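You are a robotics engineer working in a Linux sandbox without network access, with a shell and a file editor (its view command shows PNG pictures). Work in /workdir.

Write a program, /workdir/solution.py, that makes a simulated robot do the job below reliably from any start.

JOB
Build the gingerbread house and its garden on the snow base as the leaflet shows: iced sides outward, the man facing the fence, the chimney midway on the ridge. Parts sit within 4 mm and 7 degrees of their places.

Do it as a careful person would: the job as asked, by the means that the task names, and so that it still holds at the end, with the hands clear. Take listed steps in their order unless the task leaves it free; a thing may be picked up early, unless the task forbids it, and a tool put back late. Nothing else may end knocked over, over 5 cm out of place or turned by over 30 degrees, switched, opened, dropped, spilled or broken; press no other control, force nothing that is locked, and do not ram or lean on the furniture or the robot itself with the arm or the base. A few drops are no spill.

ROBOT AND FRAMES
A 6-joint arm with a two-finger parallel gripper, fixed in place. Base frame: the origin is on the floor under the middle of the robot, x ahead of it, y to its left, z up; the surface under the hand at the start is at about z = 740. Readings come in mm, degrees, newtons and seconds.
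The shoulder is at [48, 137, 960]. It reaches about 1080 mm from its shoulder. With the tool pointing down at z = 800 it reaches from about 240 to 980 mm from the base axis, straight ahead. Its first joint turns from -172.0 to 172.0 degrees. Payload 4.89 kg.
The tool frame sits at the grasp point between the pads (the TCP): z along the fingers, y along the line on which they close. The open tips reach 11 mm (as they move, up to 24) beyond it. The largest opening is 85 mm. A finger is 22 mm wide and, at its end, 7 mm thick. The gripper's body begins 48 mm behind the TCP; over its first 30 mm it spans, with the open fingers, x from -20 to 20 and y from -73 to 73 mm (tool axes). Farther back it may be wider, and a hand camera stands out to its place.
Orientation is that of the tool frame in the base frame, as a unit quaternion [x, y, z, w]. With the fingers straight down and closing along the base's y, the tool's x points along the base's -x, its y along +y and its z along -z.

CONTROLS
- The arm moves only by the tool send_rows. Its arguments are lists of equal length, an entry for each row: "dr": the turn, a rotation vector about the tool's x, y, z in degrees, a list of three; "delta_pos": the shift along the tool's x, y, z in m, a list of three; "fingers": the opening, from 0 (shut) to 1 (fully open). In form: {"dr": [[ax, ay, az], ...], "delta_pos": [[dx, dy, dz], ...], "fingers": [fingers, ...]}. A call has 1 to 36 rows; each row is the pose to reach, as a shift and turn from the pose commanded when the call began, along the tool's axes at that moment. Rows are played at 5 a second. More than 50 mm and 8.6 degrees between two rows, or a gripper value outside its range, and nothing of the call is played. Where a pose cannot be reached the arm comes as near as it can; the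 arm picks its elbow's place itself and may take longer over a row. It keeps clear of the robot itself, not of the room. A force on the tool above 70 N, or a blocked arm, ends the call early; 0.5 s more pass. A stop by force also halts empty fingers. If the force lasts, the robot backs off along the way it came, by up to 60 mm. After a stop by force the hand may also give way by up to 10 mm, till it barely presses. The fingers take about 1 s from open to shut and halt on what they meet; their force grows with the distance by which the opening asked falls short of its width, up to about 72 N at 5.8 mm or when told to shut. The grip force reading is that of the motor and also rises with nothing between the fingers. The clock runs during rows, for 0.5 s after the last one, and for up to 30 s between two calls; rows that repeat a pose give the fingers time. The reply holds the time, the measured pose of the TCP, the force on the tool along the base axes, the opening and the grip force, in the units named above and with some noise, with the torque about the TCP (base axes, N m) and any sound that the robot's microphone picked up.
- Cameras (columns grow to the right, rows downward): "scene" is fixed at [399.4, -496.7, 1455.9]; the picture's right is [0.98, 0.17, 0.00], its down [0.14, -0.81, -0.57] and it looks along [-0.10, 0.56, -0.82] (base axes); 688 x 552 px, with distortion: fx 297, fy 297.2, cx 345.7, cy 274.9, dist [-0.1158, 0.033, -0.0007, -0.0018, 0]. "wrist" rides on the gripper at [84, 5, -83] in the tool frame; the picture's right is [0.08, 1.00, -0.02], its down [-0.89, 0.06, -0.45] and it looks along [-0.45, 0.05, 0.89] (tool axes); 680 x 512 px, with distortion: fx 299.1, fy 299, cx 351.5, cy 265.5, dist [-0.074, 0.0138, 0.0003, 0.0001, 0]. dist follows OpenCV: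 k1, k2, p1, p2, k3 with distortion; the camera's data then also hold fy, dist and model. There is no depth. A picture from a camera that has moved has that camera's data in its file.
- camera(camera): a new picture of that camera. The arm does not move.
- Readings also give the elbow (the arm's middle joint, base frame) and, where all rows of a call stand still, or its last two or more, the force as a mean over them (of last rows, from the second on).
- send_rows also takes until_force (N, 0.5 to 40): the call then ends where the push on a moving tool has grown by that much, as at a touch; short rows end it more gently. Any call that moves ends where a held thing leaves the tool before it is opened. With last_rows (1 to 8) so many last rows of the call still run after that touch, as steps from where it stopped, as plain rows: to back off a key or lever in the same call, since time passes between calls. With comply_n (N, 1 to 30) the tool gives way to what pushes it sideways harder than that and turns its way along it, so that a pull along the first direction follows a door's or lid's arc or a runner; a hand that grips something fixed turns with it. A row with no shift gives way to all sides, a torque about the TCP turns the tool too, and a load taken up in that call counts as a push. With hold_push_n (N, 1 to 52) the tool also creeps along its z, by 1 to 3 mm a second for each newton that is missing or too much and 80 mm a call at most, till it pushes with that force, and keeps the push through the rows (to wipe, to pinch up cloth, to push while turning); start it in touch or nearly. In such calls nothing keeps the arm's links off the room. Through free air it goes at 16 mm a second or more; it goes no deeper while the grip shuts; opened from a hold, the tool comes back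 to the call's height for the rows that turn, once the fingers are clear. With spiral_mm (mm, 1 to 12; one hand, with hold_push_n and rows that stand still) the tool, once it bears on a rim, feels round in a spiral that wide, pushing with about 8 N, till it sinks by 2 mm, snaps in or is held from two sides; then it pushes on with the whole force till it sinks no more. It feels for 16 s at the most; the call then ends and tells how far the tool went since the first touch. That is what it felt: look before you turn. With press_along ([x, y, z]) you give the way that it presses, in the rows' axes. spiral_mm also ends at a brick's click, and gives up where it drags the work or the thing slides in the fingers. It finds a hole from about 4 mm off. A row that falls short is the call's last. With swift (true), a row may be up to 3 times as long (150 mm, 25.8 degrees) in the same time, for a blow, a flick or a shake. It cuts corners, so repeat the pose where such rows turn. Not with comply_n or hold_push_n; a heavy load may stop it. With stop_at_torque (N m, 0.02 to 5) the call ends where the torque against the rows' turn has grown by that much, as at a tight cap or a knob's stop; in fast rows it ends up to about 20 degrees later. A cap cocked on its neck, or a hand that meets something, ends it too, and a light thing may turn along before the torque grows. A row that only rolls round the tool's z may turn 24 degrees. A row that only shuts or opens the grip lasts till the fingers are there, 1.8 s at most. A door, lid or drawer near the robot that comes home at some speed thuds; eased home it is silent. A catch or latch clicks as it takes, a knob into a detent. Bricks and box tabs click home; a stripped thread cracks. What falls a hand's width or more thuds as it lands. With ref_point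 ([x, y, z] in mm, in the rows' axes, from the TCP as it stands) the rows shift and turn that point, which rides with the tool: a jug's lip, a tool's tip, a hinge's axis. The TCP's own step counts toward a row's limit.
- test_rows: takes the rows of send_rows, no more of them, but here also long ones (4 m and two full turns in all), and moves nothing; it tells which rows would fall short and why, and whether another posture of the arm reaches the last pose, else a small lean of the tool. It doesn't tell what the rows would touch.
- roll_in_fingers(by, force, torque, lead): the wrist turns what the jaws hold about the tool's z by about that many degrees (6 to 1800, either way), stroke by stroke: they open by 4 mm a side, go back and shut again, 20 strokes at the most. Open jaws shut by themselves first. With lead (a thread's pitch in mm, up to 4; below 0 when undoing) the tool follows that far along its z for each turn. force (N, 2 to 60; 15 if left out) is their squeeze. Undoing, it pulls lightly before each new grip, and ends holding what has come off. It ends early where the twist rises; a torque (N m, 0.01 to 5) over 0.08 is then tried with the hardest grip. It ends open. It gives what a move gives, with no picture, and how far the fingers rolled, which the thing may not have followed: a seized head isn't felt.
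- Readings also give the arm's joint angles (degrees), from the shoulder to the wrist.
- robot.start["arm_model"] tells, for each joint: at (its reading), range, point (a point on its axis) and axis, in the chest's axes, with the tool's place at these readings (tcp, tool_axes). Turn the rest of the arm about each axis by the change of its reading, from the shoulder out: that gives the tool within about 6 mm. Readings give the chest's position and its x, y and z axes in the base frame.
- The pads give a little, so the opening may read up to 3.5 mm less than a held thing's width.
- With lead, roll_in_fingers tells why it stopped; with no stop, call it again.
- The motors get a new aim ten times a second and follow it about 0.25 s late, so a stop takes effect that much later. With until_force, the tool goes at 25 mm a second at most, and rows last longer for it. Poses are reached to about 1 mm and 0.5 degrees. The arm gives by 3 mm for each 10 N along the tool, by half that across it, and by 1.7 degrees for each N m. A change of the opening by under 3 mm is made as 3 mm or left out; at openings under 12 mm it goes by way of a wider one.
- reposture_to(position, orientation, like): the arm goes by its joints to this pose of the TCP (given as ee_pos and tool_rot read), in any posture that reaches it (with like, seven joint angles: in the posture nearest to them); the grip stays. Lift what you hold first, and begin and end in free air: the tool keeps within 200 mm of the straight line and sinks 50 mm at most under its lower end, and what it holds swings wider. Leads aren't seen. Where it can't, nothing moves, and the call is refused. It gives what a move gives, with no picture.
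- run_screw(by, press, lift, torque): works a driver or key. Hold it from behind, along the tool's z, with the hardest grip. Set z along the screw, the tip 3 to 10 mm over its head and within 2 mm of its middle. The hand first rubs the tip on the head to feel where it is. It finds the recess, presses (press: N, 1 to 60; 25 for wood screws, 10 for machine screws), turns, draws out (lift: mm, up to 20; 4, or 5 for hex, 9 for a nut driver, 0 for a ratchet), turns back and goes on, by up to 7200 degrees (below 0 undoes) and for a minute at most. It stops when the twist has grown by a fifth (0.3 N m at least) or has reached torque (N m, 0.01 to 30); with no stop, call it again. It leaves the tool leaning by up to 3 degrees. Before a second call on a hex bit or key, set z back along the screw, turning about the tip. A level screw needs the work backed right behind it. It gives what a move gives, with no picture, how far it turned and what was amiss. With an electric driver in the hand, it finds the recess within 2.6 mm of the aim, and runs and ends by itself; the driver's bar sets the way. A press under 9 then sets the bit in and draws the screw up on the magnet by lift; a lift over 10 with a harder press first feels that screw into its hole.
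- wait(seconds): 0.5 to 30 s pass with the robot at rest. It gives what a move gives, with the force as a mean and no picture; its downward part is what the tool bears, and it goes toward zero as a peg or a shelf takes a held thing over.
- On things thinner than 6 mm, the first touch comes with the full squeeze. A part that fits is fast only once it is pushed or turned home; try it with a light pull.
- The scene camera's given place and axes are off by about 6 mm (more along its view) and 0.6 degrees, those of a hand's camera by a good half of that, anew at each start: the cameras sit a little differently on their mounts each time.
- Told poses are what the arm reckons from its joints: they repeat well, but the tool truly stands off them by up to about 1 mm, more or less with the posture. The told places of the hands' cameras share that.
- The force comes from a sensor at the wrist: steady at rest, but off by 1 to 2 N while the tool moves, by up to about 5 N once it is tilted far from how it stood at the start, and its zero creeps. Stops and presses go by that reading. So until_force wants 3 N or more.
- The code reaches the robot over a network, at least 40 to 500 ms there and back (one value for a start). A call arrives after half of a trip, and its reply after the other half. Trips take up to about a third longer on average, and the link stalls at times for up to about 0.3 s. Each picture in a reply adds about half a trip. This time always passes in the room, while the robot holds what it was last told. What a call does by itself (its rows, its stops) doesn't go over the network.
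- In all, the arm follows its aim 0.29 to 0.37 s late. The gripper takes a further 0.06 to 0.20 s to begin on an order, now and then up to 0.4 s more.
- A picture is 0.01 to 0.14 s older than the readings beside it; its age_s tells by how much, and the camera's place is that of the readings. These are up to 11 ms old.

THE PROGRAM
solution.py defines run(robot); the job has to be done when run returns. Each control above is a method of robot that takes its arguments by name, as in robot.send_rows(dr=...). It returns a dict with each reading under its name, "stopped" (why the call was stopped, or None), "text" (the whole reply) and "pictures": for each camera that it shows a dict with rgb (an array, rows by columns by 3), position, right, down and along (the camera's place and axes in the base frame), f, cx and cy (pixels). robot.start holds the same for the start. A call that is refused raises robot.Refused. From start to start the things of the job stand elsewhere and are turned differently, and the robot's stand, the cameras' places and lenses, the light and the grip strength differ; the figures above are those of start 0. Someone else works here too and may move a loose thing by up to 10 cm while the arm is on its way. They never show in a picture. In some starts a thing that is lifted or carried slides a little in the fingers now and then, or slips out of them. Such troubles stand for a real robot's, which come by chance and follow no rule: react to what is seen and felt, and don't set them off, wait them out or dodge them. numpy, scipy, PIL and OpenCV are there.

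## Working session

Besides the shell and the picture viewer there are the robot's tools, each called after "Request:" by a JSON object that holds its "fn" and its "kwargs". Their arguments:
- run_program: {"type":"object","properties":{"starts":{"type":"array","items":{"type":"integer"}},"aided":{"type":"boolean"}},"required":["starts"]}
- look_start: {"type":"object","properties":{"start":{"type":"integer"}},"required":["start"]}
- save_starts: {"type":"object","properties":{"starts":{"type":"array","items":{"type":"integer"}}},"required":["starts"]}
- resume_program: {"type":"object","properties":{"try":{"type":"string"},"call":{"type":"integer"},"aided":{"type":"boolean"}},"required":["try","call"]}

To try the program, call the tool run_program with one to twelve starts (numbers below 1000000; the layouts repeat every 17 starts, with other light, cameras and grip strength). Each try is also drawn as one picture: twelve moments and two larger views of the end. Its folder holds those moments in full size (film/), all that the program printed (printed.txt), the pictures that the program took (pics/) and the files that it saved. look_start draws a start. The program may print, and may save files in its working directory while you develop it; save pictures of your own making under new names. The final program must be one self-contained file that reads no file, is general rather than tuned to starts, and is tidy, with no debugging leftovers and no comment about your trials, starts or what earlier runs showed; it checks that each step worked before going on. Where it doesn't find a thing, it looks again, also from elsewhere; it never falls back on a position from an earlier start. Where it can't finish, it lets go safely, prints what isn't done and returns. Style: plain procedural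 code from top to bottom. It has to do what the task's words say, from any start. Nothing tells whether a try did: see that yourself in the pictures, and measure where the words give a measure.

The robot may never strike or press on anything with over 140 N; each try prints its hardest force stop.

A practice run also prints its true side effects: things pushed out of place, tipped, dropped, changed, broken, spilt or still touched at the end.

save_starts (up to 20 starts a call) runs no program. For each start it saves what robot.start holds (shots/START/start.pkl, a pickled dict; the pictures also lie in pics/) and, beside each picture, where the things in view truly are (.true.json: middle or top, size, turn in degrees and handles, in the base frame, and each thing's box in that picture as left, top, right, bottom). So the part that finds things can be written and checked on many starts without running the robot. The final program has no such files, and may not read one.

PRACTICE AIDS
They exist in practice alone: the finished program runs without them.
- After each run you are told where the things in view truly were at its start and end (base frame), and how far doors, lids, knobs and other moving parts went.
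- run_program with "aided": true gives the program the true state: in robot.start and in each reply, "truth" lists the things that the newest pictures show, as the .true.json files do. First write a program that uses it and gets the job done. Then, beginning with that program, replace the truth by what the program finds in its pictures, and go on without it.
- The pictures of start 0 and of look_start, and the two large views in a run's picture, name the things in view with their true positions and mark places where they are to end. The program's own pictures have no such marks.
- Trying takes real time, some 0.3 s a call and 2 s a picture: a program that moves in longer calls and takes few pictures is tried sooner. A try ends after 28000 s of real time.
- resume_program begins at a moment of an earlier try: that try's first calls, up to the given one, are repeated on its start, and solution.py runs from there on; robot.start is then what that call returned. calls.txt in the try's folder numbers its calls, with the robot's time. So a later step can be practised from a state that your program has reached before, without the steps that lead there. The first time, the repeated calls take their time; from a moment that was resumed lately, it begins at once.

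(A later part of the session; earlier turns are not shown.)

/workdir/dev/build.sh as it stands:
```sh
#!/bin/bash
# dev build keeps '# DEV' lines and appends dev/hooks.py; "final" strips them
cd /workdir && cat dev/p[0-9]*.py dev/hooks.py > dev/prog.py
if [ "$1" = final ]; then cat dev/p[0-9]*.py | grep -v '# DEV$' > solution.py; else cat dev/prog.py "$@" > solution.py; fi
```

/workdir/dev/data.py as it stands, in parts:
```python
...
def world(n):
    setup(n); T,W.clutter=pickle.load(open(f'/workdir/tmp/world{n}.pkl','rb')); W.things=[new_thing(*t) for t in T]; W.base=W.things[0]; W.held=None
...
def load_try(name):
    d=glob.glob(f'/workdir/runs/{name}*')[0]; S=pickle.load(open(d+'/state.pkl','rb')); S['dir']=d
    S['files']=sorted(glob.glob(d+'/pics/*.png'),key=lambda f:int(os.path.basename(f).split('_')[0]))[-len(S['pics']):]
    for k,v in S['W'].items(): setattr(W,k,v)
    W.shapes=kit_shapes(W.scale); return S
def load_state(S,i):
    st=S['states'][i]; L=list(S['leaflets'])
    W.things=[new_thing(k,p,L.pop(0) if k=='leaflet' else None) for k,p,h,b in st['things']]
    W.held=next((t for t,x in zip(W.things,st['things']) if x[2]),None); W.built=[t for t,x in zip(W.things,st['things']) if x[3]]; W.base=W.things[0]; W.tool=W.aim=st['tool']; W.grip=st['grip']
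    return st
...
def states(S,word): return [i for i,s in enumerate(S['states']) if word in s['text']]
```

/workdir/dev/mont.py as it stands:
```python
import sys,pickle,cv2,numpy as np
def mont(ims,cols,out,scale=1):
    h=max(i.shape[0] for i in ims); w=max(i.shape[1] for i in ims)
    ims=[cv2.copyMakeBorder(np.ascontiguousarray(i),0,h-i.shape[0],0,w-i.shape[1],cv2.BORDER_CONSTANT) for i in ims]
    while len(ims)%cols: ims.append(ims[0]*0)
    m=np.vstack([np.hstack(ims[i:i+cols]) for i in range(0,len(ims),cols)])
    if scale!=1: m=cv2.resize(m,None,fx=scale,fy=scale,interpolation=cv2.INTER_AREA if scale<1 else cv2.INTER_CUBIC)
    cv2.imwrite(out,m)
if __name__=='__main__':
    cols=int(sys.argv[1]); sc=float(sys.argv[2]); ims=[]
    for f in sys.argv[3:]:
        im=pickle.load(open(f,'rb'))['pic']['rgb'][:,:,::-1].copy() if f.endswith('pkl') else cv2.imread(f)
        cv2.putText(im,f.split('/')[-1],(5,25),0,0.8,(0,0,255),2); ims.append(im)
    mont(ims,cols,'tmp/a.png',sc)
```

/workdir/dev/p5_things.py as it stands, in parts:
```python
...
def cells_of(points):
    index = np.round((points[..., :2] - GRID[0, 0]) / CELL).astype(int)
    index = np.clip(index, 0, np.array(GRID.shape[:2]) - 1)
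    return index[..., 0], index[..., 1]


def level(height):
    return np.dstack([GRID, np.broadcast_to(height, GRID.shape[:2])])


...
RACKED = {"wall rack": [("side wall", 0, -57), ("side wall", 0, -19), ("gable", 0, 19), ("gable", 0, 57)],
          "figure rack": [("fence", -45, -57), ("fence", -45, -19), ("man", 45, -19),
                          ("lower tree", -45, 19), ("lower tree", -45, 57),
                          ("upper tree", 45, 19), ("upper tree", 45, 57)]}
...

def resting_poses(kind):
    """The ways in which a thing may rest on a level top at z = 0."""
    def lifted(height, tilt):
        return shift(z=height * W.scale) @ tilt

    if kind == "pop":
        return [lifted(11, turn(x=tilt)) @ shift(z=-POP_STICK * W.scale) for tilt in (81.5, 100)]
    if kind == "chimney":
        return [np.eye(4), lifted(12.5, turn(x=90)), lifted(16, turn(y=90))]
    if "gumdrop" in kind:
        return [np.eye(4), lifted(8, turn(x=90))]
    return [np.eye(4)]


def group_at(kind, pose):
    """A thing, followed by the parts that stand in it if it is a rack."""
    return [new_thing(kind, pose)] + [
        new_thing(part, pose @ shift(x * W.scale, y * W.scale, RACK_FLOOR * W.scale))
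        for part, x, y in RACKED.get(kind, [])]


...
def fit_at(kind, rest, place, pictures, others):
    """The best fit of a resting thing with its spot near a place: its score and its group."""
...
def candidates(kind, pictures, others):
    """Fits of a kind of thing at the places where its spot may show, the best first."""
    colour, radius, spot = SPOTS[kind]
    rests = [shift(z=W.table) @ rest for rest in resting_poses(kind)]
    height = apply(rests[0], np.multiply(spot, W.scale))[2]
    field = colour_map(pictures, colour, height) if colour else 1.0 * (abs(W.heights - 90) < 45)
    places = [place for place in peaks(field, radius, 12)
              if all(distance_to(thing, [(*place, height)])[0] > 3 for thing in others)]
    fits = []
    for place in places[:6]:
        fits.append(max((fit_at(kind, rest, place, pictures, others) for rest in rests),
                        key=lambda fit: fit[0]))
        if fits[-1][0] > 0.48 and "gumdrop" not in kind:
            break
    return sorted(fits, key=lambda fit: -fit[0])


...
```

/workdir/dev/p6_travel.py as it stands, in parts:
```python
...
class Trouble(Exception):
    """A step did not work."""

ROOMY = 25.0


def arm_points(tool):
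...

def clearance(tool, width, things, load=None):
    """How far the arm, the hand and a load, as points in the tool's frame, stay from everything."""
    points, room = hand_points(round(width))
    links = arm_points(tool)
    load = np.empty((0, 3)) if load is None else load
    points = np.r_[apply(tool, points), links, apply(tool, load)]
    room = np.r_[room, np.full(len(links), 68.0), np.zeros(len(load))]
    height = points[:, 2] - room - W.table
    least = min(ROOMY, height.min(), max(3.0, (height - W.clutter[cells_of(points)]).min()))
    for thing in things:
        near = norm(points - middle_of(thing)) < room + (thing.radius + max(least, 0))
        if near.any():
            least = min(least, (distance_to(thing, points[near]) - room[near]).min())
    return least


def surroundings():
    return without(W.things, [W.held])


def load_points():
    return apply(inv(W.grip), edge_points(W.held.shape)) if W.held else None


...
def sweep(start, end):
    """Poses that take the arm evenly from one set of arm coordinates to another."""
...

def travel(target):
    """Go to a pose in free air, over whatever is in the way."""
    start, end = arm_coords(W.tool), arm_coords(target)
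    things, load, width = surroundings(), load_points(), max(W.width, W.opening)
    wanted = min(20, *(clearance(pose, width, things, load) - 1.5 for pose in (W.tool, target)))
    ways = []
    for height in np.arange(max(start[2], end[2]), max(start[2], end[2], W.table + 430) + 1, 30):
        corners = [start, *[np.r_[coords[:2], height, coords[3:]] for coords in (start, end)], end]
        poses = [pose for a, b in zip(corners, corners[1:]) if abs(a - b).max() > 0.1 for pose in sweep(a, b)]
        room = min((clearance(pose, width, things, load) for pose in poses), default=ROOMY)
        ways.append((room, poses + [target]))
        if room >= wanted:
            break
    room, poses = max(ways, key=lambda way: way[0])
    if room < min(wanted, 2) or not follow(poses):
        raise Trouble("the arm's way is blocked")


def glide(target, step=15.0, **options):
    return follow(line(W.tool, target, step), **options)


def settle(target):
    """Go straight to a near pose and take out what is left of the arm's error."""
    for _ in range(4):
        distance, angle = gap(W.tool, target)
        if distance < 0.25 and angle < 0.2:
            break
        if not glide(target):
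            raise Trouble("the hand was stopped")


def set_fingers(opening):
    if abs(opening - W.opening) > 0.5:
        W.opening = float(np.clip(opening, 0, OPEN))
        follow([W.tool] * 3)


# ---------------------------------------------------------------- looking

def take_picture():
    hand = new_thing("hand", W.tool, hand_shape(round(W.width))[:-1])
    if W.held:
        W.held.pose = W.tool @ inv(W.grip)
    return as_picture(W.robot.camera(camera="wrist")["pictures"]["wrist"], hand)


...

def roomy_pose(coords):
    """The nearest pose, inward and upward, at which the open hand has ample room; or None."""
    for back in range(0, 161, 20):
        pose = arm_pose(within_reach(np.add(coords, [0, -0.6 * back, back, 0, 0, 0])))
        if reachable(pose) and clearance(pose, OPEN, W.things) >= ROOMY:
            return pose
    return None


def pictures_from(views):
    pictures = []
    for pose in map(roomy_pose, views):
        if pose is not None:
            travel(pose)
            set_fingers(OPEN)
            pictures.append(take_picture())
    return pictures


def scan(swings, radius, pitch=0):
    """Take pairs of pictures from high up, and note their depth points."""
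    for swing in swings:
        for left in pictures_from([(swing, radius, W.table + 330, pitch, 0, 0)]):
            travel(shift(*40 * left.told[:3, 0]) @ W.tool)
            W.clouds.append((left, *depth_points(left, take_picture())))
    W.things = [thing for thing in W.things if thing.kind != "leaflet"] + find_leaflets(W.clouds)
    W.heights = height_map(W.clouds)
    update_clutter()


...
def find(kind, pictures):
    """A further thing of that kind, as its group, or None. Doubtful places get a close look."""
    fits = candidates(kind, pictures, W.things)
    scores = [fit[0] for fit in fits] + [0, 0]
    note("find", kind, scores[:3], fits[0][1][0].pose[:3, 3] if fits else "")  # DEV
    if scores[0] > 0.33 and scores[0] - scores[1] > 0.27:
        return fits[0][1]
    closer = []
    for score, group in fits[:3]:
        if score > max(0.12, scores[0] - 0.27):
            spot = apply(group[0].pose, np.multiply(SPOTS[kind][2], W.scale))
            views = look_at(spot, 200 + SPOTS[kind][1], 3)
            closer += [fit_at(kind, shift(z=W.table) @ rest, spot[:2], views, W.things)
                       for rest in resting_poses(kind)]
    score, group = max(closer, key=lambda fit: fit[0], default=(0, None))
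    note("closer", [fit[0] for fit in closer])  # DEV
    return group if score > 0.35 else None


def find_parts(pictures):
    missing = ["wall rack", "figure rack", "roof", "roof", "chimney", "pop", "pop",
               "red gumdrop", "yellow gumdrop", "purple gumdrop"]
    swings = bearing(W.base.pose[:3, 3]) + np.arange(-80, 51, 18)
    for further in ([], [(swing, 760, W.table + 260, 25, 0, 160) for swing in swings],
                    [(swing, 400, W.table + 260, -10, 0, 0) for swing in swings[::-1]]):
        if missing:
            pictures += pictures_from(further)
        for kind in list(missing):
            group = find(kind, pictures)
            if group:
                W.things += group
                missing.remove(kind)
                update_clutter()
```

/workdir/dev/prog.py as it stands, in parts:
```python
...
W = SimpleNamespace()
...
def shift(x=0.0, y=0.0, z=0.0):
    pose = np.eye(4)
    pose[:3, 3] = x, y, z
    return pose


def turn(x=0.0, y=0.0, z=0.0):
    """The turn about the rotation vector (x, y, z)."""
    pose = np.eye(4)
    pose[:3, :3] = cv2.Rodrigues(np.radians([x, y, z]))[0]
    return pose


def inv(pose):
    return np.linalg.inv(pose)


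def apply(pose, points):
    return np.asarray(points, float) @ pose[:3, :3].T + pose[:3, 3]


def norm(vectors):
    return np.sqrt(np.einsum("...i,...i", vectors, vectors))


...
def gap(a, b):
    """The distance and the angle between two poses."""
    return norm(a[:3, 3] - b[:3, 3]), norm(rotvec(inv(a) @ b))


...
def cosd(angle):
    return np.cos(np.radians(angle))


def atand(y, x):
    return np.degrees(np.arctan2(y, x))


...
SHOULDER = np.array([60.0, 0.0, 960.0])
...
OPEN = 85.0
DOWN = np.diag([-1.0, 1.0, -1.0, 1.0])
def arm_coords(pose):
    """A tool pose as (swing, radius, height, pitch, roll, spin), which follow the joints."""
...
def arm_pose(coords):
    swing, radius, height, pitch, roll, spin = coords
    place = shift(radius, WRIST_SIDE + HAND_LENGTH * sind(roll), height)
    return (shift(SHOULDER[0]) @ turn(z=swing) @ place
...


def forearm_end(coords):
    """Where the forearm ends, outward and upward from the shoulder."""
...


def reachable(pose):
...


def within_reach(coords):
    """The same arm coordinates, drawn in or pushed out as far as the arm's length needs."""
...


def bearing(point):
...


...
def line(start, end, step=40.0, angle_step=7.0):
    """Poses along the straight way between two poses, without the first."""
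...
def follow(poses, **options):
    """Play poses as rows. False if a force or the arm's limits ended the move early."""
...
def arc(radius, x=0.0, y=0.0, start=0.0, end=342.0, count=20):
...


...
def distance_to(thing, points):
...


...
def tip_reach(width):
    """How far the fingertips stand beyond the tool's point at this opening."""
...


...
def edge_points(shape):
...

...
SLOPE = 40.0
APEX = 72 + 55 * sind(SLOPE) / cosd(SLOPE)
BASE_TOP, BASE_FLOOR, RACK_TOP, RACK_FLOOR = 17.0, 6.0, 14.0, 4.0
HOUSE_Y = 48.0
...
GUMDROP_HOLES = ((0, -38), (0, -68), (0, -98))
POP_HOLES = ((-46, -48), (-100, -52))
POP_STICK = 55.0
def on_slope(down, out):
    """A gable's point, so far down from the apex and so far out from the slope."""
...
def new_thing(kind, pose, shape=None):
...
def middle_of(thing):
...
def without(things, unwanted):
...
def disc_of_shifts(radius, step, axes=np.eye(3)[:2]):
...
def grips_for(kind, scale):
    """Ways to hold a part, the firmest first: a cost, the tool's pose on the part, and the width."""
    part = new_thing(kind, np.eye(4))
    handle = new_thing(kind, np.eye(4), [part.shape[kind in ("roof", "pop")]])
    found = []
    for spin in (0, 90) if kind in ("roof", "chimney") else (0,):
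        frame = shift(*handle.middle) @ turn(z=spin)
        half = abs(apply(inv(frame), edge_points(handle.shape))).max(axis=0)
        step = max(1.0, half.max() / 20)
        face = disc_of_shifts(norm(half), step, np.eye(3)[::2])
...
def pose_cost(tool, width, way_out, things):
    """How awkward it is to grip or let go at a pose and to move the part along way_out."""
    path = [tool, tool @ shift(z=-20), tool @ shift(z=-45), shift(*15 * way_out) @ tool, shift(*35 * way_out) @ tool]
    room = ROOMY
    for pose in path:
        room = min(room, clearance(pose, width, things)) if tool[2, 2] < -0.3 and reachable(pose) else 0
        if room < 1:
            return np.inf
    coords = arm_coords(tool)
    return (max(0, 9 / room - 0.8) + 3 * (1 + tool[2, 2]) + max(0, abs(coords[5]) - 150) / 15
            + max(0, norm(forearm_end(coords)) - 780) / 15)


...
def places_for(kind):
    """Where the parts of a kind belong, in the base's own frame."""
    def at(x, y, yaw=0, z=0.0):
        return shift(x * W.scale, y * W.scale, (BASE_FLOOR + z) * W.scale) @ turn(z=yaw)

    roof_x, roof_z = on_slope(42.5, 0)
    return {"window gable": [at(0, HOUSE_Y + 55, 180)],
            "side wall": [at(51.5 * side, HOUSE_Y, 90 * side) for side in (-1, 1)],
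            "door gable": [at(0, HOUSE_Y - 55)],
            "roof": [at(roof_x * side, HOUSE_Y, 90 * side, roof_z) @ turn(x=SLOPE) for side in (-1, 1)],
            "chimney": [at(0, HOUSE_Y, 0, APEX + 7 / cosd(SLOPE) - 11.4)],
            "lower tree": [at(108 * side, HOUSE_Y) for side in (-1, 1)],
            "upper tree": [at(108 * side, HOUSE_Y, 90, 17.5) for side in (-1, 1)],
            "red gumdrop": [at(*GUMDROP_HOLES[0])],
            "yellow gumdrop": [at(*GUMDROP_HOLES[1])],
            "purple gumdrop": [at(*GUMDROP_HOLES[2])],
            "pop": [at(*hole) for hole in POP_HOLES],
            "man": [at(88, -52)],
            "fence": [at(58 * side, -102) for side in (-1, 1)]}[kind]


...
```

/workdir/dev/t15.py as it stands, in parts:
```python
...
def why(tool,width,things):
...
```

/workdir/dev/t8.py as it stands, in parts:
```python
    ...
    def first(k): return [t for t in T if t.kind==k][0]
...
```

View /workdir/tmp/a.png

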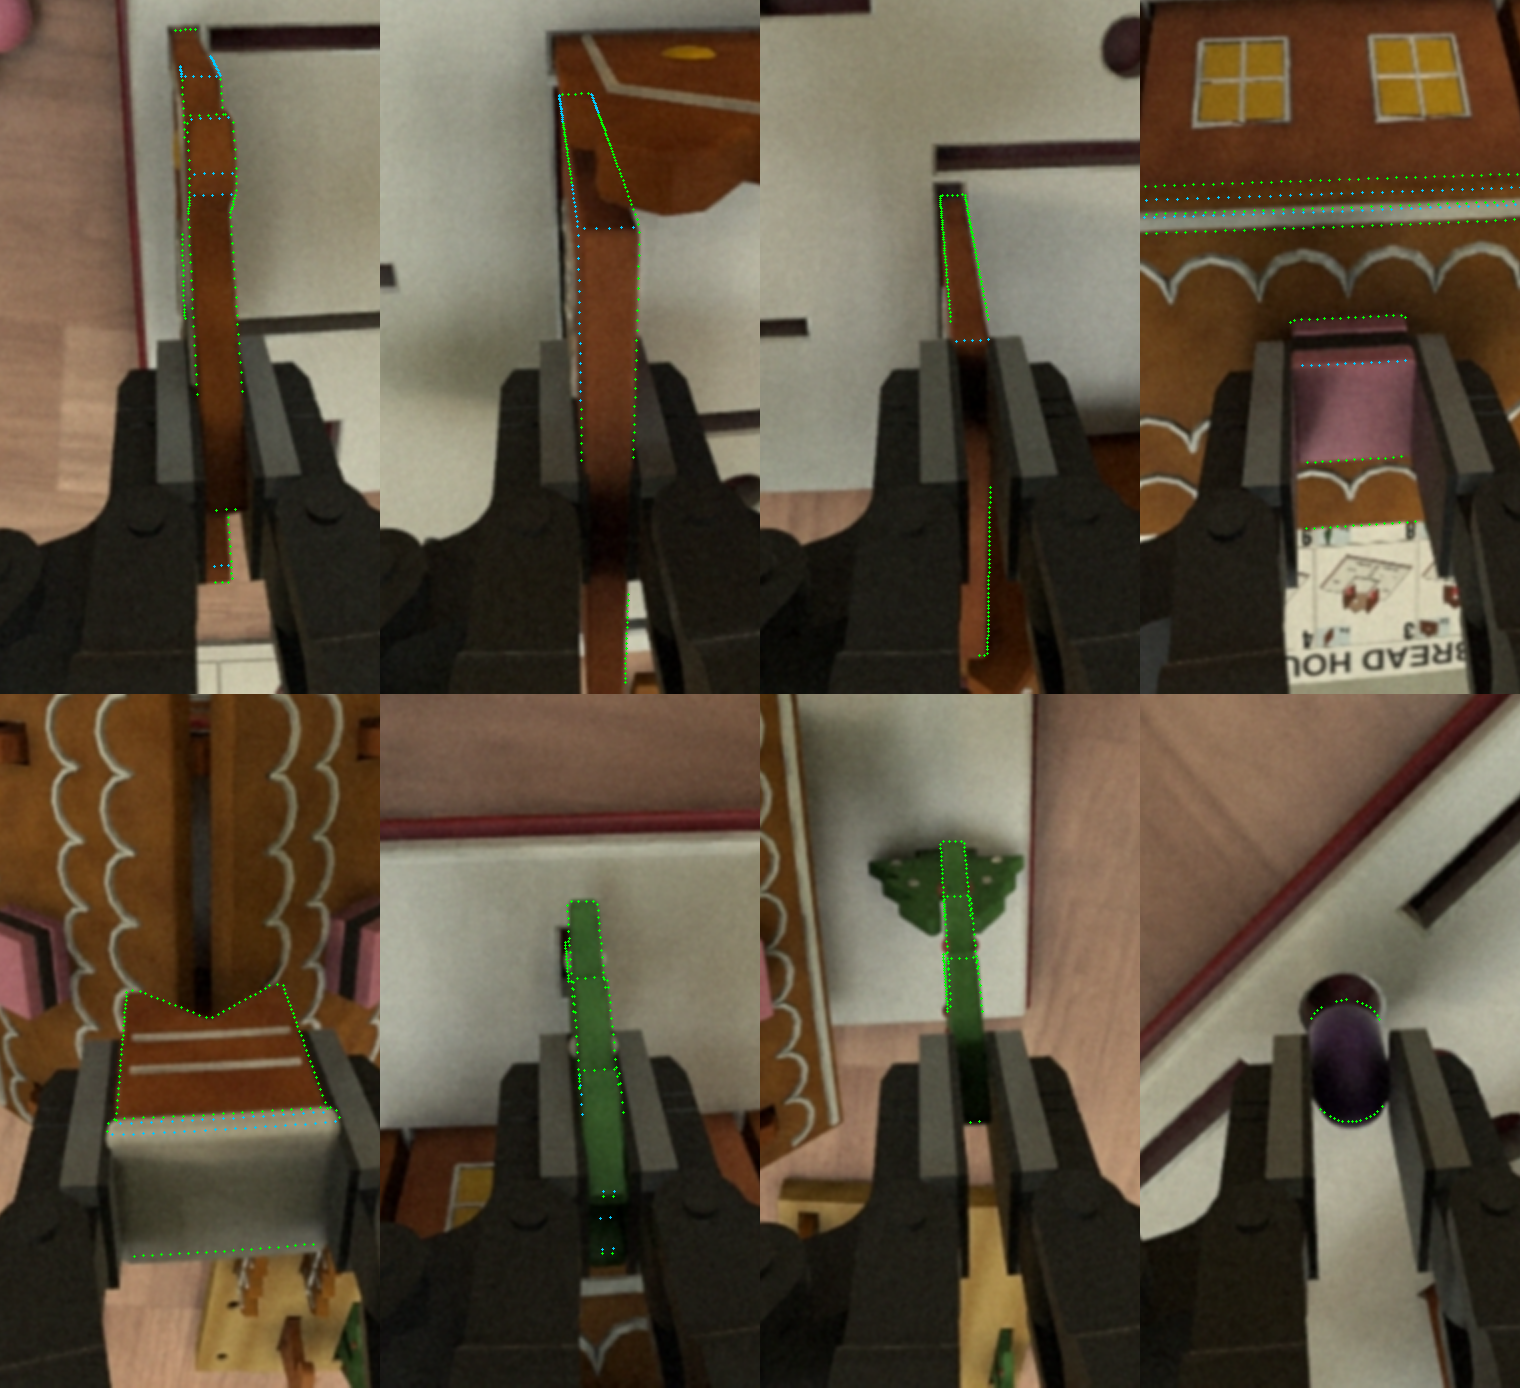

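```bash
cd /workdir/dev && python - <<'E'
from data import *
S=load_try('011')
for i in states(S,'in hand')[1::2]:
    st=load_state(S,i); T=S['pics'][st['pics']-1]['truth']; m=middle_of(W.held)
    t=min(T,key=lambda t:norm(np.array(t['centre'])-m)); print(W.held.kind,m,len(T),{k:v for k,v in t.items() if k not in('box',)})
E
```

```text
window gable [614.1  109.68 820.08] 16 {'name': 'window gable', 'centre': [614.0, 109.0, 821.0], 'size': [112.0, 7.0, 120.0], 'yaw': 4.0, 'tilt': 1, 'foot_top_z': [761.0, 882.0]}
side wall [662.13 169.14 796.2 ] 16 {'name': 'side wall', 'centre': [662.0, 169.0, 798.0], 'size': [96.0, 7.0, 71.0], 'yaw': 94.0, 'tilt': 0, 'foot_top_z': [762.0, 833.0]}
side wall [558.16 161.37 795.78] 16 {'name': 'side wall', 'centre': [559.0, 161.0, 796.0], 'size': [96.0, 7.0, 71.0], 'yaw': -85.0, 'tilt': 1, 'foot_top_z': [760.0, 833.0]}
door gable [605.29 220.21 820.09] 16 {'name': 'door gable', 'centre': [606.0, 220.0, 822.0], 'size': [112.0, 7.0, 120.0], 'yaw': -175.0, 'tilt': 0, 'foot_top_z': [762.0, 882.0]}
roof [556.02 161.36 859.37] 16 {'name': 'roof panel', 'centre': [556.0, 161.0, 861.0], 'size': [147.0, 84.0, 22.0], 'yaw': -86.0, 'tilt': 40, 'foot_top_z': [825.0, 896.0]}
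roof [664.7  169.33 859.43] 16 {'name': 'roof panel', 'centre': [666.0, 169.0, 860.0], 'size': [147.0, 84.0, 22.0], 'yaw': 95.0, 'tilt': 40, 'foot_top_z': [824.0, 896.0]}
chimney [610.1  165.52 899.36] 16 {'name': 'roof panel', 'centre': [570.0, 162.0, 841.0], 'size': [147.0, 84.0, 22.0], 'yaw': -85.0, 'tilt': 40, 'foot_top_z': [805.0, 877.0]}
lower tree [499.85 157.31 796.8 ] 16 {'name': 'lower tree half', 'centre': [500.0, 157.0, 799.0], 'size': [59.0, 6.0, 73.0], 'yaw': -175.0, 'tilt': 1, 'foot_top_z': [762.0, 835.0]}
lower tree [719.9  173.81 796.64] 16 {'name': 'lower tree half', 'centre': [720.0, 174.0, 798.0], 'size': [59.0, 6.0, 73.0], 'yaw': -175.0, 'tilt': 1, 'foot_top_z': [762.0, 835.0]}
upper tree [719.23 174.4  858.9 ] 16 {'name': 'upper tree half', 'centre': [720.0, 175.0, 859.0], 'size': [59.0, 6.0, 71.0], 'yaw': -86.0, 'tilt': 0, 'foot_top_z': [824.0, 895.0]}
upper tree [500.44 156.47 858.75] 16 {'name': 'upper tree half', 'centre': [501.0, 156.0, 861.0], 'size': [59.0, 6.0, 71.0], 'yaw': -85.0, 'tilt': 0, 'foot_top_z': [825.0, 896.0]}
purple gumdrop [598.56 313.72 772.5 ] 16 {'name': 'door gable', 'centre': [606.0, 221.0, 801.0], 'size': [112.0, 7.0, 120.0], 'yaw': -175.0, 'tilt': 0, 'foot_top_z': [740.0, 861.0]}
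yellow gumdrop [599.77 283.45 772.41] 16 {'name': 'door gable', 'centre': [606.0, 221.0, 801.0], 'size': [112.0, 7.0, 120.0], 'yaw': -175.0, 'tilt': 0, 'foot_top_z': [740.0, 861.0]}
```

```bash
cd /workdir/dev && python - <<'E'
import re
def sub(p,a,b,cnt=1):
    s=open(p).read(); assert a in s,(p,a); open(p,'w').write(s.replace(a,b,cnt))
def between(p,a,b,new):
    s=open(p).read(); i=s.index(a); j=s.index(b,i) if b else len(s); open(p,'w').write(s[:i]+new+s[j:])
open('ed.py','w').write('''def sub(p,a,b,cnt=1):
    s=open(p).read(); assert a in s,(p,a); open(p,'w').write(s.replace(a,b,cnt))
def between(p,a,b,new):
    s=open(p).read(); i=s.index(a); j=s.index(b,i) if b else len(s); open(p,'w').write(s[:i]+new+s[j:])
''')
between('p6_travel.py','def travel(target)','# ---------------------------------------------------------------- looking','''def travel(target):
    """Go to a pose in free air, over whatever is in the way or may have been put there."""
    start, end = arm_coords(W.aim), arm_coords(target)
    things, load, width = surroundings(), load_points(), max(W.width, W.opening)
    wanted = min(20, *(clearance(pose, width, things, load) - 1.5 for pose in (W.aim, target)))
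    lowest = max(start[2], end[2])
    if norm(W.aim[:2, 3] - target[:2, 3]) > 70:
        hanging = max(30, *(-(load @ pose[2, :3]).min(initial=0) for pose in (W.aim, target)))
        lowest = max(lowest, W.table + 55 + hanging)
    ways = []
    for height in np.arange(lowest, max(lowest, W.table + 430) + 1, 30):
        corners = [start, *[np.r_[coords[:2], height, coords[3:]] for coords in (start, end)], end]
        poses = [pose for a, b in zip(corners, corners[1:]) if abs(a - b).max() > 0.1 for pose in sweep(a, b)]
        room = min((clearance(pose, width, things, load) for pose in poses), default=ROOMY)
        ways.append((room, poses + [target]))
        if room >= wanted:
            break
    room, poses = max(ways, key=lambda way: way[0])
    if room < min(wanted, 2):
        raise Trouble("there is no free way for the arm")
    if not follow(poses):
        raise Trouble("the arm was stopped on its way")


def glide(target, step=15.0, **options):
    return follow(line(W.aim, target, step), **options)


def set_fingers(opening):
    opening = float(np.clip(opening, 0, OPEN))
    if abs(opening - W.opening) > 0.5:
        W.opening = opening
        follow([W.aim] * 3)


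''')
sub('p6_travel.py','if W.held else None','if W.held else NO_LOAD')
sub('p6_travel.py','''    load = np.empty((0, 3)) if load is None else load\n''','')
sub('p6_travel.py','load=None):','load=NO_LOAD):')
sub('p6_travel.py','ROOMY = 25.0\n','ROOMY = 25.0\nNO_LOAD = np.empty((0, 3))\n')
sub('p6_travel.py','left.told[:3, 0]) @ W.tool)','left.told[:3, 0]) @ W.aim)')
between('p6_travel.py','def roomy_pose','def scan','''def roomy_pose(coords):
    """The nearest pose, inward and upward, at which the hand has ample room; or None."""
    for back in range(0, 161, 20):
        pose = arm_pose(within_reach(np.add(coords, [0, -0.6 * back, back, 0, 0, 0])))
        if reachable(pose) and clearance(pose, OPEN, surroundings(), load_points()) >= ROOMY:
            return pose
    return None


def pictures_from(views, opening=OPEN):
    pictures = []
    for pose in map(roomy_pose, views):
        if pose is not None:
            travel(pose)
            if not W.held:
                set_fingers(opening)
            pictures.append(take_picture())
    return pictures


''')
between('p5_things.py','def resting_poses','def group_at','''def is_round(kind):
    return kind == "pop" or "gumdrop" in kind


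def resting_poses(kind):
    """The ways in which a thing rests on the table, the handiest first. Lying, its top is toward -x."""
    face, back, side, other_side = (turn(y=-90) @ turn(z=angle) for angle in (90, 270, 0, 180))
    if kind == "pop":
        tilts = [turn(y=-81.5)]
    elif kind in ("side wall", "chimney"):
        tilts = [np.eye(4), side, other_side, face, back]
    elif kind == "roof" or kind in RACKED:
        tilts = [np.eye(4)]
    else:
        tilts = [np.eye(4), side] if is_round(kind) else [np.eye(4), face, back]
    return [shift(z=W.table - apply(tilt, edge_points(W.shapes[kind]))[:, 2].min()) @ tilt for tilt in tilts]


def likely_poses(kind):
    """The resting poses of a thing; a pop's stick may also lie on some edge."""
    propped = shift(z=POP_STICK * W.scale) @ turn(y=-18) @ shift(z=-POP_STICK * W.scale)
    return resting_poses(kind) + [rest @ propped for rest in resting_poses(kind) if kind == "pop"]


''')
sub('p5_things.py','rests = [shift(z=W.table) @ rest for rest in resting_poses(kind)]','rests = likely_poses(kind)')
sub('p6_travel.py','''            closer += [fit_at(kind, shift(z=W.table) @ rest, spot[:2], views, W.things)
                       for rest in resting_poses(kind)]''','''            closer += [fit_at(kind, rest, spot[:2], views, W.things) for rest in likely_poses(kind)]''')
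E
cat > p8_plan.py <<'E'


# ---------------------------------------------------------------- grips

# Where a flat part can be pinched by its edges: x, z, the slant of the closing line, and the width.
PEG_X, PEG_Z = on_slope(52.5, 8)
PEGS = [(PEG_X * side, PEG_Z, SLOPE * side, 13.4) for side in (-1, 1)]
PINCHES = {"window gable": PEGS, "door gable": PEGS,
           "side wall": [(x, 35, 90, 70) for x in (-30, 0, 30)],
           "fence": [(0, 29, 0, 64)],
           "man": [(0, 45.5, 0, 48.4), (0, 64, 0, 20)],
           "lower tree": [(0, 57.5, 0, 32.6), (0, 40, 0, 45)],
           "upper tree": [(0, 40, 0, 32), (0, 22.3, 0, 45)]}


def edge_grips(kind):
    """Grips for a flat part that lies on a face: the fingertips stop short of that face."""
    for (x, z, slant, width), face, lean in product(PINCHES.get(kind, []), (90, 270), (45, 60, 90, 120, 135)):
        frame = shift(x * W.scale, 0, z * W.scale) @ turn(y=slant) @ turn(z=face)
        corner = shift(W.shapes[kind][0].bounds[0, 2] + 1.5) @ turn(y=lean)
        yield 6.0, frame @ corner @ shift(11 * np.sign(90 - lean)) @ DOWN, width


def face_grips(kind, spin):
    """Grips on the two faces of a part or of its knob, cap or ball; a wide, centred hold costs least."""
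    handle = new_thing(kind, np.eye(4), [W.shapes[kind][kind in ("roof", "chimney")]])
    frame = shift(*handle.middle) @ turn(z=spin)
    half = abs(apply(inv(frame), edge_points(handle.shape))).max(axis=0)
    face = disc_of_shifts(norm(half), max(1.0, half.max() / 20), np.eye(3)[::2])
    face = face[distance_to(handle, apply(frame, face + (0, half[1] - 0.5, 0))) < 0.1]
    tips = disc_of_shifts(norm(half) + 8, 2.5 + half.max() / 14, np.eye(3)[::2])
    if is_round(kind):
        face = face[abs(face[:, 0]) < 0.1][3:-3]
    body = apply(inv(frame), edge_points(W.shapes[kind]))
    body = body[abs(body[:, 1]) > half[1] + 1.5]
    for lean, tip in product(range(-75, 76, 15), tips):
        fingers = shift(*tip) @ turn(y=lean) @ DOWN
        across, _, along = ((face - tip) @ fingers[:3, :3]).T
        touched = (abs(across) < 9.5) & (along < -1) & (along > -37)
        if touched.sum() < min(3, len(face)) or along[abs(across) < 20].min() < -45:
            continue
        beside = (body - tip) @ fingers[:3, :3]
        if ((abs(beside[:, 0]) < 13 + 9 * (beside[:, 2] < -36)) & (beside[:, 2] < 2)).any():
            continue
        patch = np.c_[across, along][touched]
        spread = norm(patch - patch.mean(axis=0)).mean() + (3 if is_round(kind) else 0.5)
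        lever = half[0] + abs(face[touched, 0].mean())
        cost = 0.5 * lever / spread + (patch[:, 0].mean() / 6) ** 2 + 8 / (1 - patch[:, 1].mean())
        yield cost + abs(lean) / 40, frame @ fingers, 2 * half[1]


@lru_cache(maxsize=None)
def grips_for(kind, scale):
    """Ways to hold a part, the firmest first: a cost, the tool's pose on the part, and the width."""
    grips = list(edge_grips(kind))
    for rank, spin in enumerate({"roof": (90, 0), "chimney": (0, 90)}.get(kind, (0,))):
        grips += [(cost + rank, tips, width) for cost, tips, width in face_grips(kind, spin)]
    found = []
    for (cost, tips, width), side in product(grips, (0, 180)):
        tool = tips @ turn(z=side) @ shift(z=-tip_reach(width))
        foot_hidden = is_round(kind) and tool[2, 0] > 0.4
        found.append((cost + 3 * foot_hidden, tool, width))
    return sorted(found, key=lambda grip: grip[0])


# ---------------------------------------------------------------- planning a move

SLACK = 8.0
UP = np.array([0.0, 0.0, 1.0])


def twins(kind, pose):
    """The poses in which a part looks as in this one; a lying round part keeps its y axis level."""
    if is_round(kind) and abs(pose[2, 2]) > 0.9:
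        return [pose @ turn(z=angle) for angle in range(0, 360, 15)]
    if is_round(kind):
        pose = pose @ turn(z=atand(pose[2, 1], pose[2, 0]))
    one_sided = kind in ("window gable", "door gable", "side wall", "man", "roof")
    return [pose] if one_sided else [pose, pose @ turn(z=180)]


def stances(kind, poses):
    """Poses at which a part may be taken or left, with costs. Far off, it may rock in its slot."""
    found = [(0.0, twin) for pose in poses for twin in twins(kind, pose)]
    for _, pose in list(found):
        outward = pose[:2, 3] - SHOULDER[:2]
        if kind in PINCHES and pose[2, 2] > 0.99 and norm(outward) > 870:
            found.append((2.0, pose @ turn(x=3 * np.sign(outward @ pose[:2, 1]))))
    return found


def pose_cost(tool, width, way_out, things, limit=np.inf):
    """How awkward it is to grip or let go at a pose and to move the part along way_out."""
    if tool[2, 2] > -0.3:
        return np.inf
    coords = arm_coords(tool)
    cost = (3 * (1 + tool[2, 2]) + max(0, abs(coords[5]) - 150) / 15
            + max(0, norm(forearm_end(coords)) - 780) / 15)
    room = ROOMY
    for pose in (tool, tool @ shift(z=-45), shift(*35 * way_out) @ tool,
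                 tool @ shift(z=-20), shift(*15 * way_out) @ tool):
        if cost + max(0, 7 / room - 0.7) >= limit or not reachable(pose):
            return np.inf
        room = min(room, clearance(pose, min(OPEN, width + SLACK), things))
        if room < 1:
            return np.inf
    return cost + max(0, 7 / room - 0.7)


def best_stance(choices, grip, width, things, limit=np.inf, straight_up=True):
    """The cheapest of some stances for a grip, and its cost, if that is under the limit."""
    best = None
    for extra, pose in choices:
        cost = extra + pose_cost(pose @ grip, width, UP if straight_up else pose[:3, 2], things, limit - extra)
        if cost < limit:
            best, limit = pose, cost
    return best, limit


def plan_move(parts, places):
    """The best choice of one of the parts, one of the places and a grip that suits both; or None."""
    kind, best, least = parts[0].kind, None, 30.0
    ends = stances(kind, places)
    for (firmness, grip, width), part in product(grips_for(kind, W.scale), parts):
        if best and firmness > (best.firmness + least) / 2:
            break
        things = without(W.things, [part])
        start, taking = best_stance(stances(kind, [part.pose]), grip, width, things, least - firmness)
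        if start is not None:
            end, putting = best_stance(ends, grip, width, things, least - firmness - taking, kind != "roof")
            if end is not None:
                least = firmness + taking + putting
                best = SimpleNamespace(part=part, grip=grip, width=width, start=start, end=end,
                                       cost=least, firmness=firmness)
    return best


def parking_places(part):
    """For each way in which a part rests, the handiest first, poses for it on a free spot of the table."""
    def merit(spot):
        ring = np.c_[np.r_[arc(30, *spot), arc(70, *spot)], np.full(40, W.table + 5)]
        room = min(distance_to(thing, [(*spot, W.table + 5)])[0] for thing in without(W.things, [part]))
        return min(room, 130) - 100 * W.clutter[cells_of(ring)].any() - abs(norm(spot - SHOULDER[:2]) - 570) / 8

    spot = max((a + (b - a) * part_way for a, b, part_way in product(W.spots, W.spots, (0.25, 0.5))), key=merit)
    frame = shift(*spot) @ turn(z=bearing(spot))
    for rest in resting_poses(part.kind):
        centred = shift(*-apply(rest, part.middle)[:2]) @ rest
        yield [frame @ turn(z=yaw) @ centred for yaw in (range(0, 360, 45) if rest[2, 2] > 0.9 else (-40, 40))]


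def places_for(kind):
    """Where the parts of a kind belong, in the base's own frame."""
    def at(x, y, yaw=0, z=0.0):
        return shift(x * W.scale, y * W.scale, (BASE_FLOOR + z) * W.scale) @ turn(z=yaw)

    roof_x, roof_z = on_slope(42.5, 0)
    return {"window gable": [at(0, HOUSE_Y + 55, 180)],
            "side wall": [at(51.5 * side, HOUSE_Y, 90 * side) for side in (-1, 1)],
            "door gable": [at(0, HOUSE_Y - 55)],
            "roof": [at(roof_x * side, HOUSE_Y, 90 * side, roof_z) @ turn(x=SLOPE) for side in (-1, 1)],
            "chimney": [at(0, HOUSE_Y, 0, APEX + 7 / cosd(SLOPE) - 11.4)],
            "lower tree": [at(108 * side, HOUSE_Y) for side in (-1, 1)],
            "upper tree": [at(108 * side, HOUSE_Y, 90, 17.5) for side in (-1, 1)],
            "red gumdrop": [at(*GUMDROP_HOLES[0])],
            "yellow gumdrop": [at(*GUMDROP_HOLES[1])],
            "purple gumdrop": [at(*GUMDROP_HOLES[2])],
            "pop": [at(*hole) for hole in POP_HOLES],
            "man": [at(88, -52)],
            "fence": [at(58 * side, -102) for side in (-1, 1)]}[kind]


def last_drop(kind):
    """How far above its place a part is let go: a gumdrop slides the last of its way by itself."""
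    return shift(z=4.0 * ("gumdrop" in kind))


STEPS = ("window gable", "side wall", "door gable", "roof", "chimney", "lower tree", "upper tree",
         "purple gumdrop", "yellow gumdrop", "red gumdrop", "pop", "man", "fence")
E
cat > t13.py <<'E'
from data import *
import time,prog
def show(tag,p,t0):
    t=p.part; th=without(W.things,[t]); a,b=p.start@p.grip,p.end@p.grip
    print(f'{tag:14s} {len(grips_for(t.kind,W.scale))} cost {p.firmness:.1f}/{p.cost:.1f} tip',np.round(apply(p.grip,[0,0,tip_reach(p.width)])/W.scale),'w %.0f'%p.width,'lean',round(atand(norm(p.grip[:2,2]),-p.grip[2,2])),np.round(arm_coords(a)[3:]),np.round(arm_coords(b)[3:]),'room %.1f %.1f'%(clearance(a,p.width+8,th),clearance(b,p.width+8,th)),round(time.time()-t0,1))
if __name__=='__main__':
  for n in eval(sys.argv[1]):
    if isinstance(n,str): S=load_try(n); load_state(S,states(S,'==')[0])
    else: world(n)
    W.built=[W.base]; print('==',n); t00=time.time(); W.spots=[t.pose[:2,3] for t in W.things if t.kind!='leaflet']
    for kind in STEPS:
        places=[W.base.pose@p for p in places_for(kind)]
        while places:
            t0=time.time(); parts=[t for t in without(W.things,W.built) if t.kind==kind]
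            p=plan_move(parts,[q@last_drop(kind) for q in places])
            if not p:
                for pl in parking_places(parts[0]):
                    p=plan_move(parts[:1],pl)
                    if p: show('park '+kind,p,t0); p.part.pose=p.end; p=plan_move(parts,[q@last_drop(kind) for q in places]); break
            if not p: print(kind,'NO PLAN',round(time.time()-t0,1)); t=parts[0]; t.pose=places.pop(); W.built.append(t); continue
            if len(sys.argv)<3 or p.cost>float(sys.argv[2]): show(kind,p,t0)
            q=min(places,key=lambda q:gap(q,p.end)[0]); p.part.pose=q; W.built.append(p.part); places=without(places,[q])
    print('total',round(time.time()-t00))
E
./build.sh; export OMP_NUM_THREADS=1; python t13.py 212, > ../tmp/o1 2>&1 & python t13.py 205,210 5 > ../tmp/o2 2>&1; wait; cat ../tmp/o1 ../tmp/o2
```

```text
== 212
park window gable 2394 cost 4.1/5.5 tip [-7.  0. 86.] w 7 lean 30 [  8.  29. -74.] [-21. -22. 135.] room 12.8 25.0 5.9
window gable   2394 cost 3.4/5.3 tip [ 7.  0. 79.] w 7 lean 15 [  7.  13. -63.] [  0.  15. -90.] room 25.0 25.0 6.3
side wall      2638 cost 2.7/2.9 tip [ 0.  0. 35.] w 7 lean 0 [  0.   0. 113.] [0. 0. 8.] room 7.8 25.0 0.3
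side wall      2638 cost 3.0/3.4 tip [ 6.  0. 35.] w 7 lean 15 [  5.  14. -71.] [15. -0.  1.] room 8.6 22.2 0.1
door gable     2394 cost 4.0/7.5 tip [-13.   0.  79.] w 7 lean 45 [ 10.  44. -76.] [  -8.   44. -102.] room 25.0 25.0 0.4
roof           1248 cost 2.1/2.8 tip [ 0. -5. 11.] w 23 lean 0 [  0.   0. -30.] [  -9.   39. -104.] room 11.0 20.8 0.2
roof           1248 cost 3.2/4.6 tip [-0. -8. 14.] w 23 lean 30 [ 12.  27. -65.] [ -2. -10. -79.] room 8.9 25.0 0.3
chimney        4104 cost 1.9/1.9 tip [ 0.  0. 18.] w 27 lean 0 [  0.   0. -47.] [  0.   0. -86.] room 18.9 12.4 0.3
lower tree     2468 cost 1.7/1.9 tip [ 0.  0. 36.] w 6 lean 0 [-0.  0. 85.] [  0.   0. -93.] room 7.5 23.6 0.3
lower tree     2468 cost 1.6/5.2 tip [ 0.  0. 31.] w 6 lean 0 [  3.   0. -94.] [  0.   0. 102.] room 21.1 20.9 0.3
upper tree     2588 cost 5.5/6.2 tip [ 0.  0. 60.] w 6 lean 0 [  -0.    0. -101.] [ 0.  0. -3.] room 15.9 5.1 11.8
upper tree     2588 cost 5.0/8.4 tip [20.  0. 25.] w 6 lean 0 [ 3.  1. 81.] [ 0.  0. 12.] room 15.1 5.7 4.7
purple gumdrop 1164 cost 3.1/3.7 tip [ 0.  0. 12.] w 17 lean 0 [  0.   0. 107.] [   0.    0. -130.] room 12.5 5.5 6.8
yellow gumdrop 1164 cost 3.5/5.7 tip [ 3.  0. 12.] w 17 lean 15 [-14.  -5. -18.] [  12.   -9. -143.] room 9.4 2.6 11.9
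red gumdrop    1164 cost 3.6/5.8 tip [ 0.  0. 12.] w 17 lean 15 [-11. -10. 139.] [15. -1.  5.] room 9.3 2.6 12.7
pop            1056 cost 5.3/7.5 tip [ 3.  0. 49.] w 23 lean 30 [-16.  50.  70.] [ 27. -14.  25.] room 5.0 17.5 1.3
pop            1056 cost 5.3/7.5 tip [ 3.  0. 49.] w 23 lean 30 [  18.  -49. -113.] [-12. -28. 115.] room 5.0 25.0 0.6
man            2392 cost 1.5/1.6 tip [ 0.  0. 37.] w 7 lean 0 [   0.    0. -101.] [ 0.  0. 88.] room 25.0 9.2 0.2
fence          2892 cost 2.5/3.1 tip [ 0.  0. 17.] w 7 lean 0 [ -0.   0. -95.] [  0.   0. -80.] room 7.7 6.7 0.5
fence          2892 cost 2.5/3.2 tip [ 0.  0. 17.] w 7 lean 0 [ -0.   0. -95.] [ 0.  0. 90.] room 7.7 6.0 0.2
total 59
== 205
side wall      2888 cost 7.3/7.8 tip [-30.   0.  59.] w 7 lean 15 [ 12.  10. -39.] [15. -3. 11.] room 7.0 25.0 1.0
upper tree     2712 cost 5.2/6.6 tip [21.  0. 25.] w 6 lean 0 [ 0. -0. 76.] [0. 0. 5.] room 4.7 5.1 16.3
upper tree     2712 cost 6.2/6.6 tip [ 0.  0. 61.] w 6 lean 0 [ 0. -0. 77.] [ 0.  0. 22.] room 12.0 6.2 7.2
purple gumdrop 1034 cost 2.5/5.5 tip [0. 0. 8.] w 15 lean 0 [  0.   0. -10.] [ 0.  0. 63.] room 8.5 2.0 8.6
yellow gumdrop 1034 cost 3.7/6.2 tip [ 4.  0. 12.] w 15 lean 15 [-15.   4.  14.] [   9.  -12. -129.] room 8.9 2.4 11.6
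red gumdrop    1034 cost 3.7/6.2 tip [-4.  0. 12.] w 15 lean 15 [-12.  -9. 145.] [14. -5. 17.] room 9.4 2.4 10.4
pop            978 cost 4.8/7.1 tip [ 0.  0. 48.] w 21 lean 45 [-19. -32. -57.] [ 34. -32.  38.] room 4.7 12.9 1.1
pop NO PLAN 2.4
total 62
== 210
side wall      2646 cost 8.3/9.8 tip [-35.   0.  58.] w 7 lean 15 [  6.  14. 115.] [ -3. -15. -80.] room 3.6 25.0 1.2
upper tree     2614 cost 5.6/6.1 tip [ 0.  0. 60.] w 6 lean 0 [-0. -0. 69.] [ 0.  0. 89.] room 14.1 5.5 16.3
upper tree     2614 cost 5.0/5.5 tip [-20.   0.  25.] w 6 lean 0 [  -0.    0. -108.] [  0.   0. -89.] room 15.5 5.6 6.2
purple gumdrop 1102 cost 2.5/5.3 tip [0. 0. 9.] w 16 lean 0 [ -0.  -0. -40.] [  0.   0. 148.] room 9.5 2.0 6.2
yellow gumdrop 1102 cost 3.8/6.0 tip [ 3.  0. 12.] w 16 lean 15 [  -8.   13. -124.] [-11. -11. 136.] room 10.1 2.6 12.1
red gumdrop    1102 cost 3.8/6.0 tip [-3.  0. 12.] w 16 lean 15 [-14.  -4. -17.] [ -4. -15. -76.] room 10.1 2.6 12.1
pop            1056 cost 5.2/7.4 tip [-3.  0. 49.] w 22 lean 30 [-44.  30.  27.] [-17. -25. 127.] room 5.2 17.2 1.1
pop NO PLAN 3.0
total 61
```

```bash
cd /workdir/dev && cat > t18.py <<'E'
from data import *
from t15 import why
world(210); W.built=[W.base]
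for kind in STEPS[:10]:
    for p in places_for(kind): W.built.append(new_thing(kind,W.base.pose@p))
G=grips_for('pop',W.scale)
for c,g,w in G[:24]: print(round(c,1),np.round(apply(g,[0,0,24.4])/W.scale),np.round(g[:3,2],2),np.round(g[2,0],2), sum(pose_cost(e@g,w,UP,W.built)<99 for _,e in stances('pop',[W.base.pose@places_for('pop')[0]])),[sum(pose_cost(e@g,w,UP,without(W.things,[t]))<99 for _,e in stances('pop',[t.pose])) for t in W.things if t.kind=='pop'])
c,g,w=next(x for x in G if abs(x[1][2,2]+.707)<.01)
for _,e in stances('pop',[W.base.pose@places_for('pop')[0]])[::2]: print(why(e@g,w+8,W.built))
print(twins('pop',[t for t in W.things if t.kind=='pop'][1].pose)[0])
E
python t18.py | sed 's/np.float64//g; s/np.int64//g' | cut -c1-200
```

```text
2.1 [ 0.  0. 29.] [ 0.  0. -1.] 0.0 0 [0, 0]
2.1 [ 0.  0. 29.] [ 0.  0. -1.] 0.0 0 [0, 0]
2.2 [ 0.  0. 32.] [ 0.  0. -1.] 0.0 3 [0, 0]
2.2 [ 0.  0. 32.] [ 0.  0. -1.] 0.0 3 [0, 0]
2.2 [ 0.  0. 36.] [ 0.  0. -1.] 0.0 3 [0, 0]
2.2 [ 0.  0. 36.] [ 0.  0. -1.] 0.0 3 [0, 0]
2.3 [ 0.  0. 39.] [ 0.  0. -1.] 0.0 3 [0, 0]
2.3 [ 0.  0. 39.] [ 0.  0. -1.] 0.0 3 [0, 0]
2.4 [ 0.  0. 42.] [ 0.  0. -1.] 0.0 3 [0, 0]
2.4 [ 0.  0. 42.] [ 0.  0. -1.] 0.0 3 [0, 0]
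2.5 [-3.  0. 29.] [ 0.  0. -1.] 0.0 2 [0, 0]
2.5 [-3.  0. 29.] [ 0.  0. -1.] 0.0 1 [0, 0]
2.5 [ 3.  0. 29.] [ 0.  0. -1.] 0.0 1 [0, 0]
2.5 [ 3.  0. 29.] [ 0.  0. -1.] 0.0 2 [0, 0]
2.5 [-3.  0. 32.] [ 0.  0. -1.] 0.0 2 [0, 0]
2.5 [-3.  0. 32.] [ 0.  0. -1.] 0.0 1 [0, 0]
2.5 [ 3.  0. 32.] [ 0.  0. -1.] 0.0 1 [0, 0]
2.5 [ 3.  0. 32.] [ 0.  0. -1.] 0.0 2 [0, 0]
2.5 [ 6.  0. 29.] [ 0.26  0.   -0.97] -0.26 2 [0, 0]
2.5 [ 6.  0. 29.] [ 0.26  0.   -0.97] 0.26 2 [0, 0]
2.5 [-6.  0. 29.] [-0.26  0.   -0.97] 0.26 2 [0, 0]
2.5 [-6.  0. 29.] [-0.26  0.   -0.97] -0.26 2 [0, 0]
2.5 [-3.  0. 36.] [ 0.  0. -1.] 0.0 3 [0, 0]
2.5 [-3.  0. 36.] [ 0.  0. -1.] 0.0 2 [0, 0]
('stretch 729', [-45.0, 4.0, -176.0], [('door gable', 'hand', (-1.4), [-19.0, 42.0, -28.0]), ('roof', 'hand', (-4.0), [-14.0, 45.0, -26.0])])
('stretch 733', [-44.0, -12.0, 167.0], [('roof', 'hand', (-2.6), [-14.0, 30.0, -17.0])])
('stretch 694', [-37.0, -28.0, 147.0], [])
('stretch 616', [-20.0, -41.0, 119.0], [])
('stretch 525', [7.0, -45.0, 80.0], [])
('stretch 455', [33.0, -32.0, 39.0], [('door gable', 'hand', (-5.2), [-20.0, -59.0, -54.0]), ('roof', 'hand', (2.2), [-20.0, -40.0, -60.0]), ('roof', 'hand', (-7.9), [14.0, -68.0, -72.0])])
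('stretch 407', [45.0, -7.0, 8.0], [('door gable', 'hand', (-5.4), [20.0, -43.0, -86.0]), ('roof', 'hand', (-5.7), [-20.0, -68.0, -74.0]), ('roof', 'hand', (-8.6), [-5.0, -64.0, -86.0])])
('stretch 392', [41.0, 21.0, -22.0], [('side wall', 'hand', (-2.1), [7.0, -46.0, -28.0]), ('side wall', 'hand', (-8.1), [80.0, -20.0, -100.0]), ('door gable', 'hand', (-7.1), [19.0, -13.0, -76.0]), ('
('stretch 420', [22.0, 41.0, -59.0], [('side wall', 'hand', (-1.0), [20.0, -30.0, -40.0]), ('side wall', 'hand', (0.6), [96.0, 20.0, -111.0]), ('door gable', 'hand', (-7.1), [20.0, 20.0, -70.0]), ('ro
('stretch 497', [-8.0, 44.0, -101.0], [('window gable', 'hand', (-1.4), [101.0, 4.0, -109.0]), ('side wall', 'hand', (-9.2), [91.0, -6.0, -86.0]), ('door gable', 'hand', (-5.2), [0.0, 60.0, -60.0]), (
('stretch 599', [-30.0, 35.0, -135.0], [('side wall', 'hand', (2.9), [20.0, 30.0, -50.0]), ('door gable', 'hand', (-5.6), [-20.0, 50.0, -50.0]), ('roof', 'hand', (-10.8), [20.0, 50.0, -95.0]), ('roof'
('stretch 683', [-41.0, 21.0, -158.0], [('side wall', 'hand', (-4.9), [14.0, 44.0, -34.0]), ('door gable', 'hand', (-4.5), [-14.0, 45.0, -26.0]), ('roof', 'hand', (-4.8), [-19.0, 54.0, -45.0])])
[[  0.13   0.48  -0.87 606.87]
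 [ -0.07   0.88   0.48  19.25]
 [  0.99   0.     0.15 737.07]
 [  0.     0.     0.     1.  ]]
```

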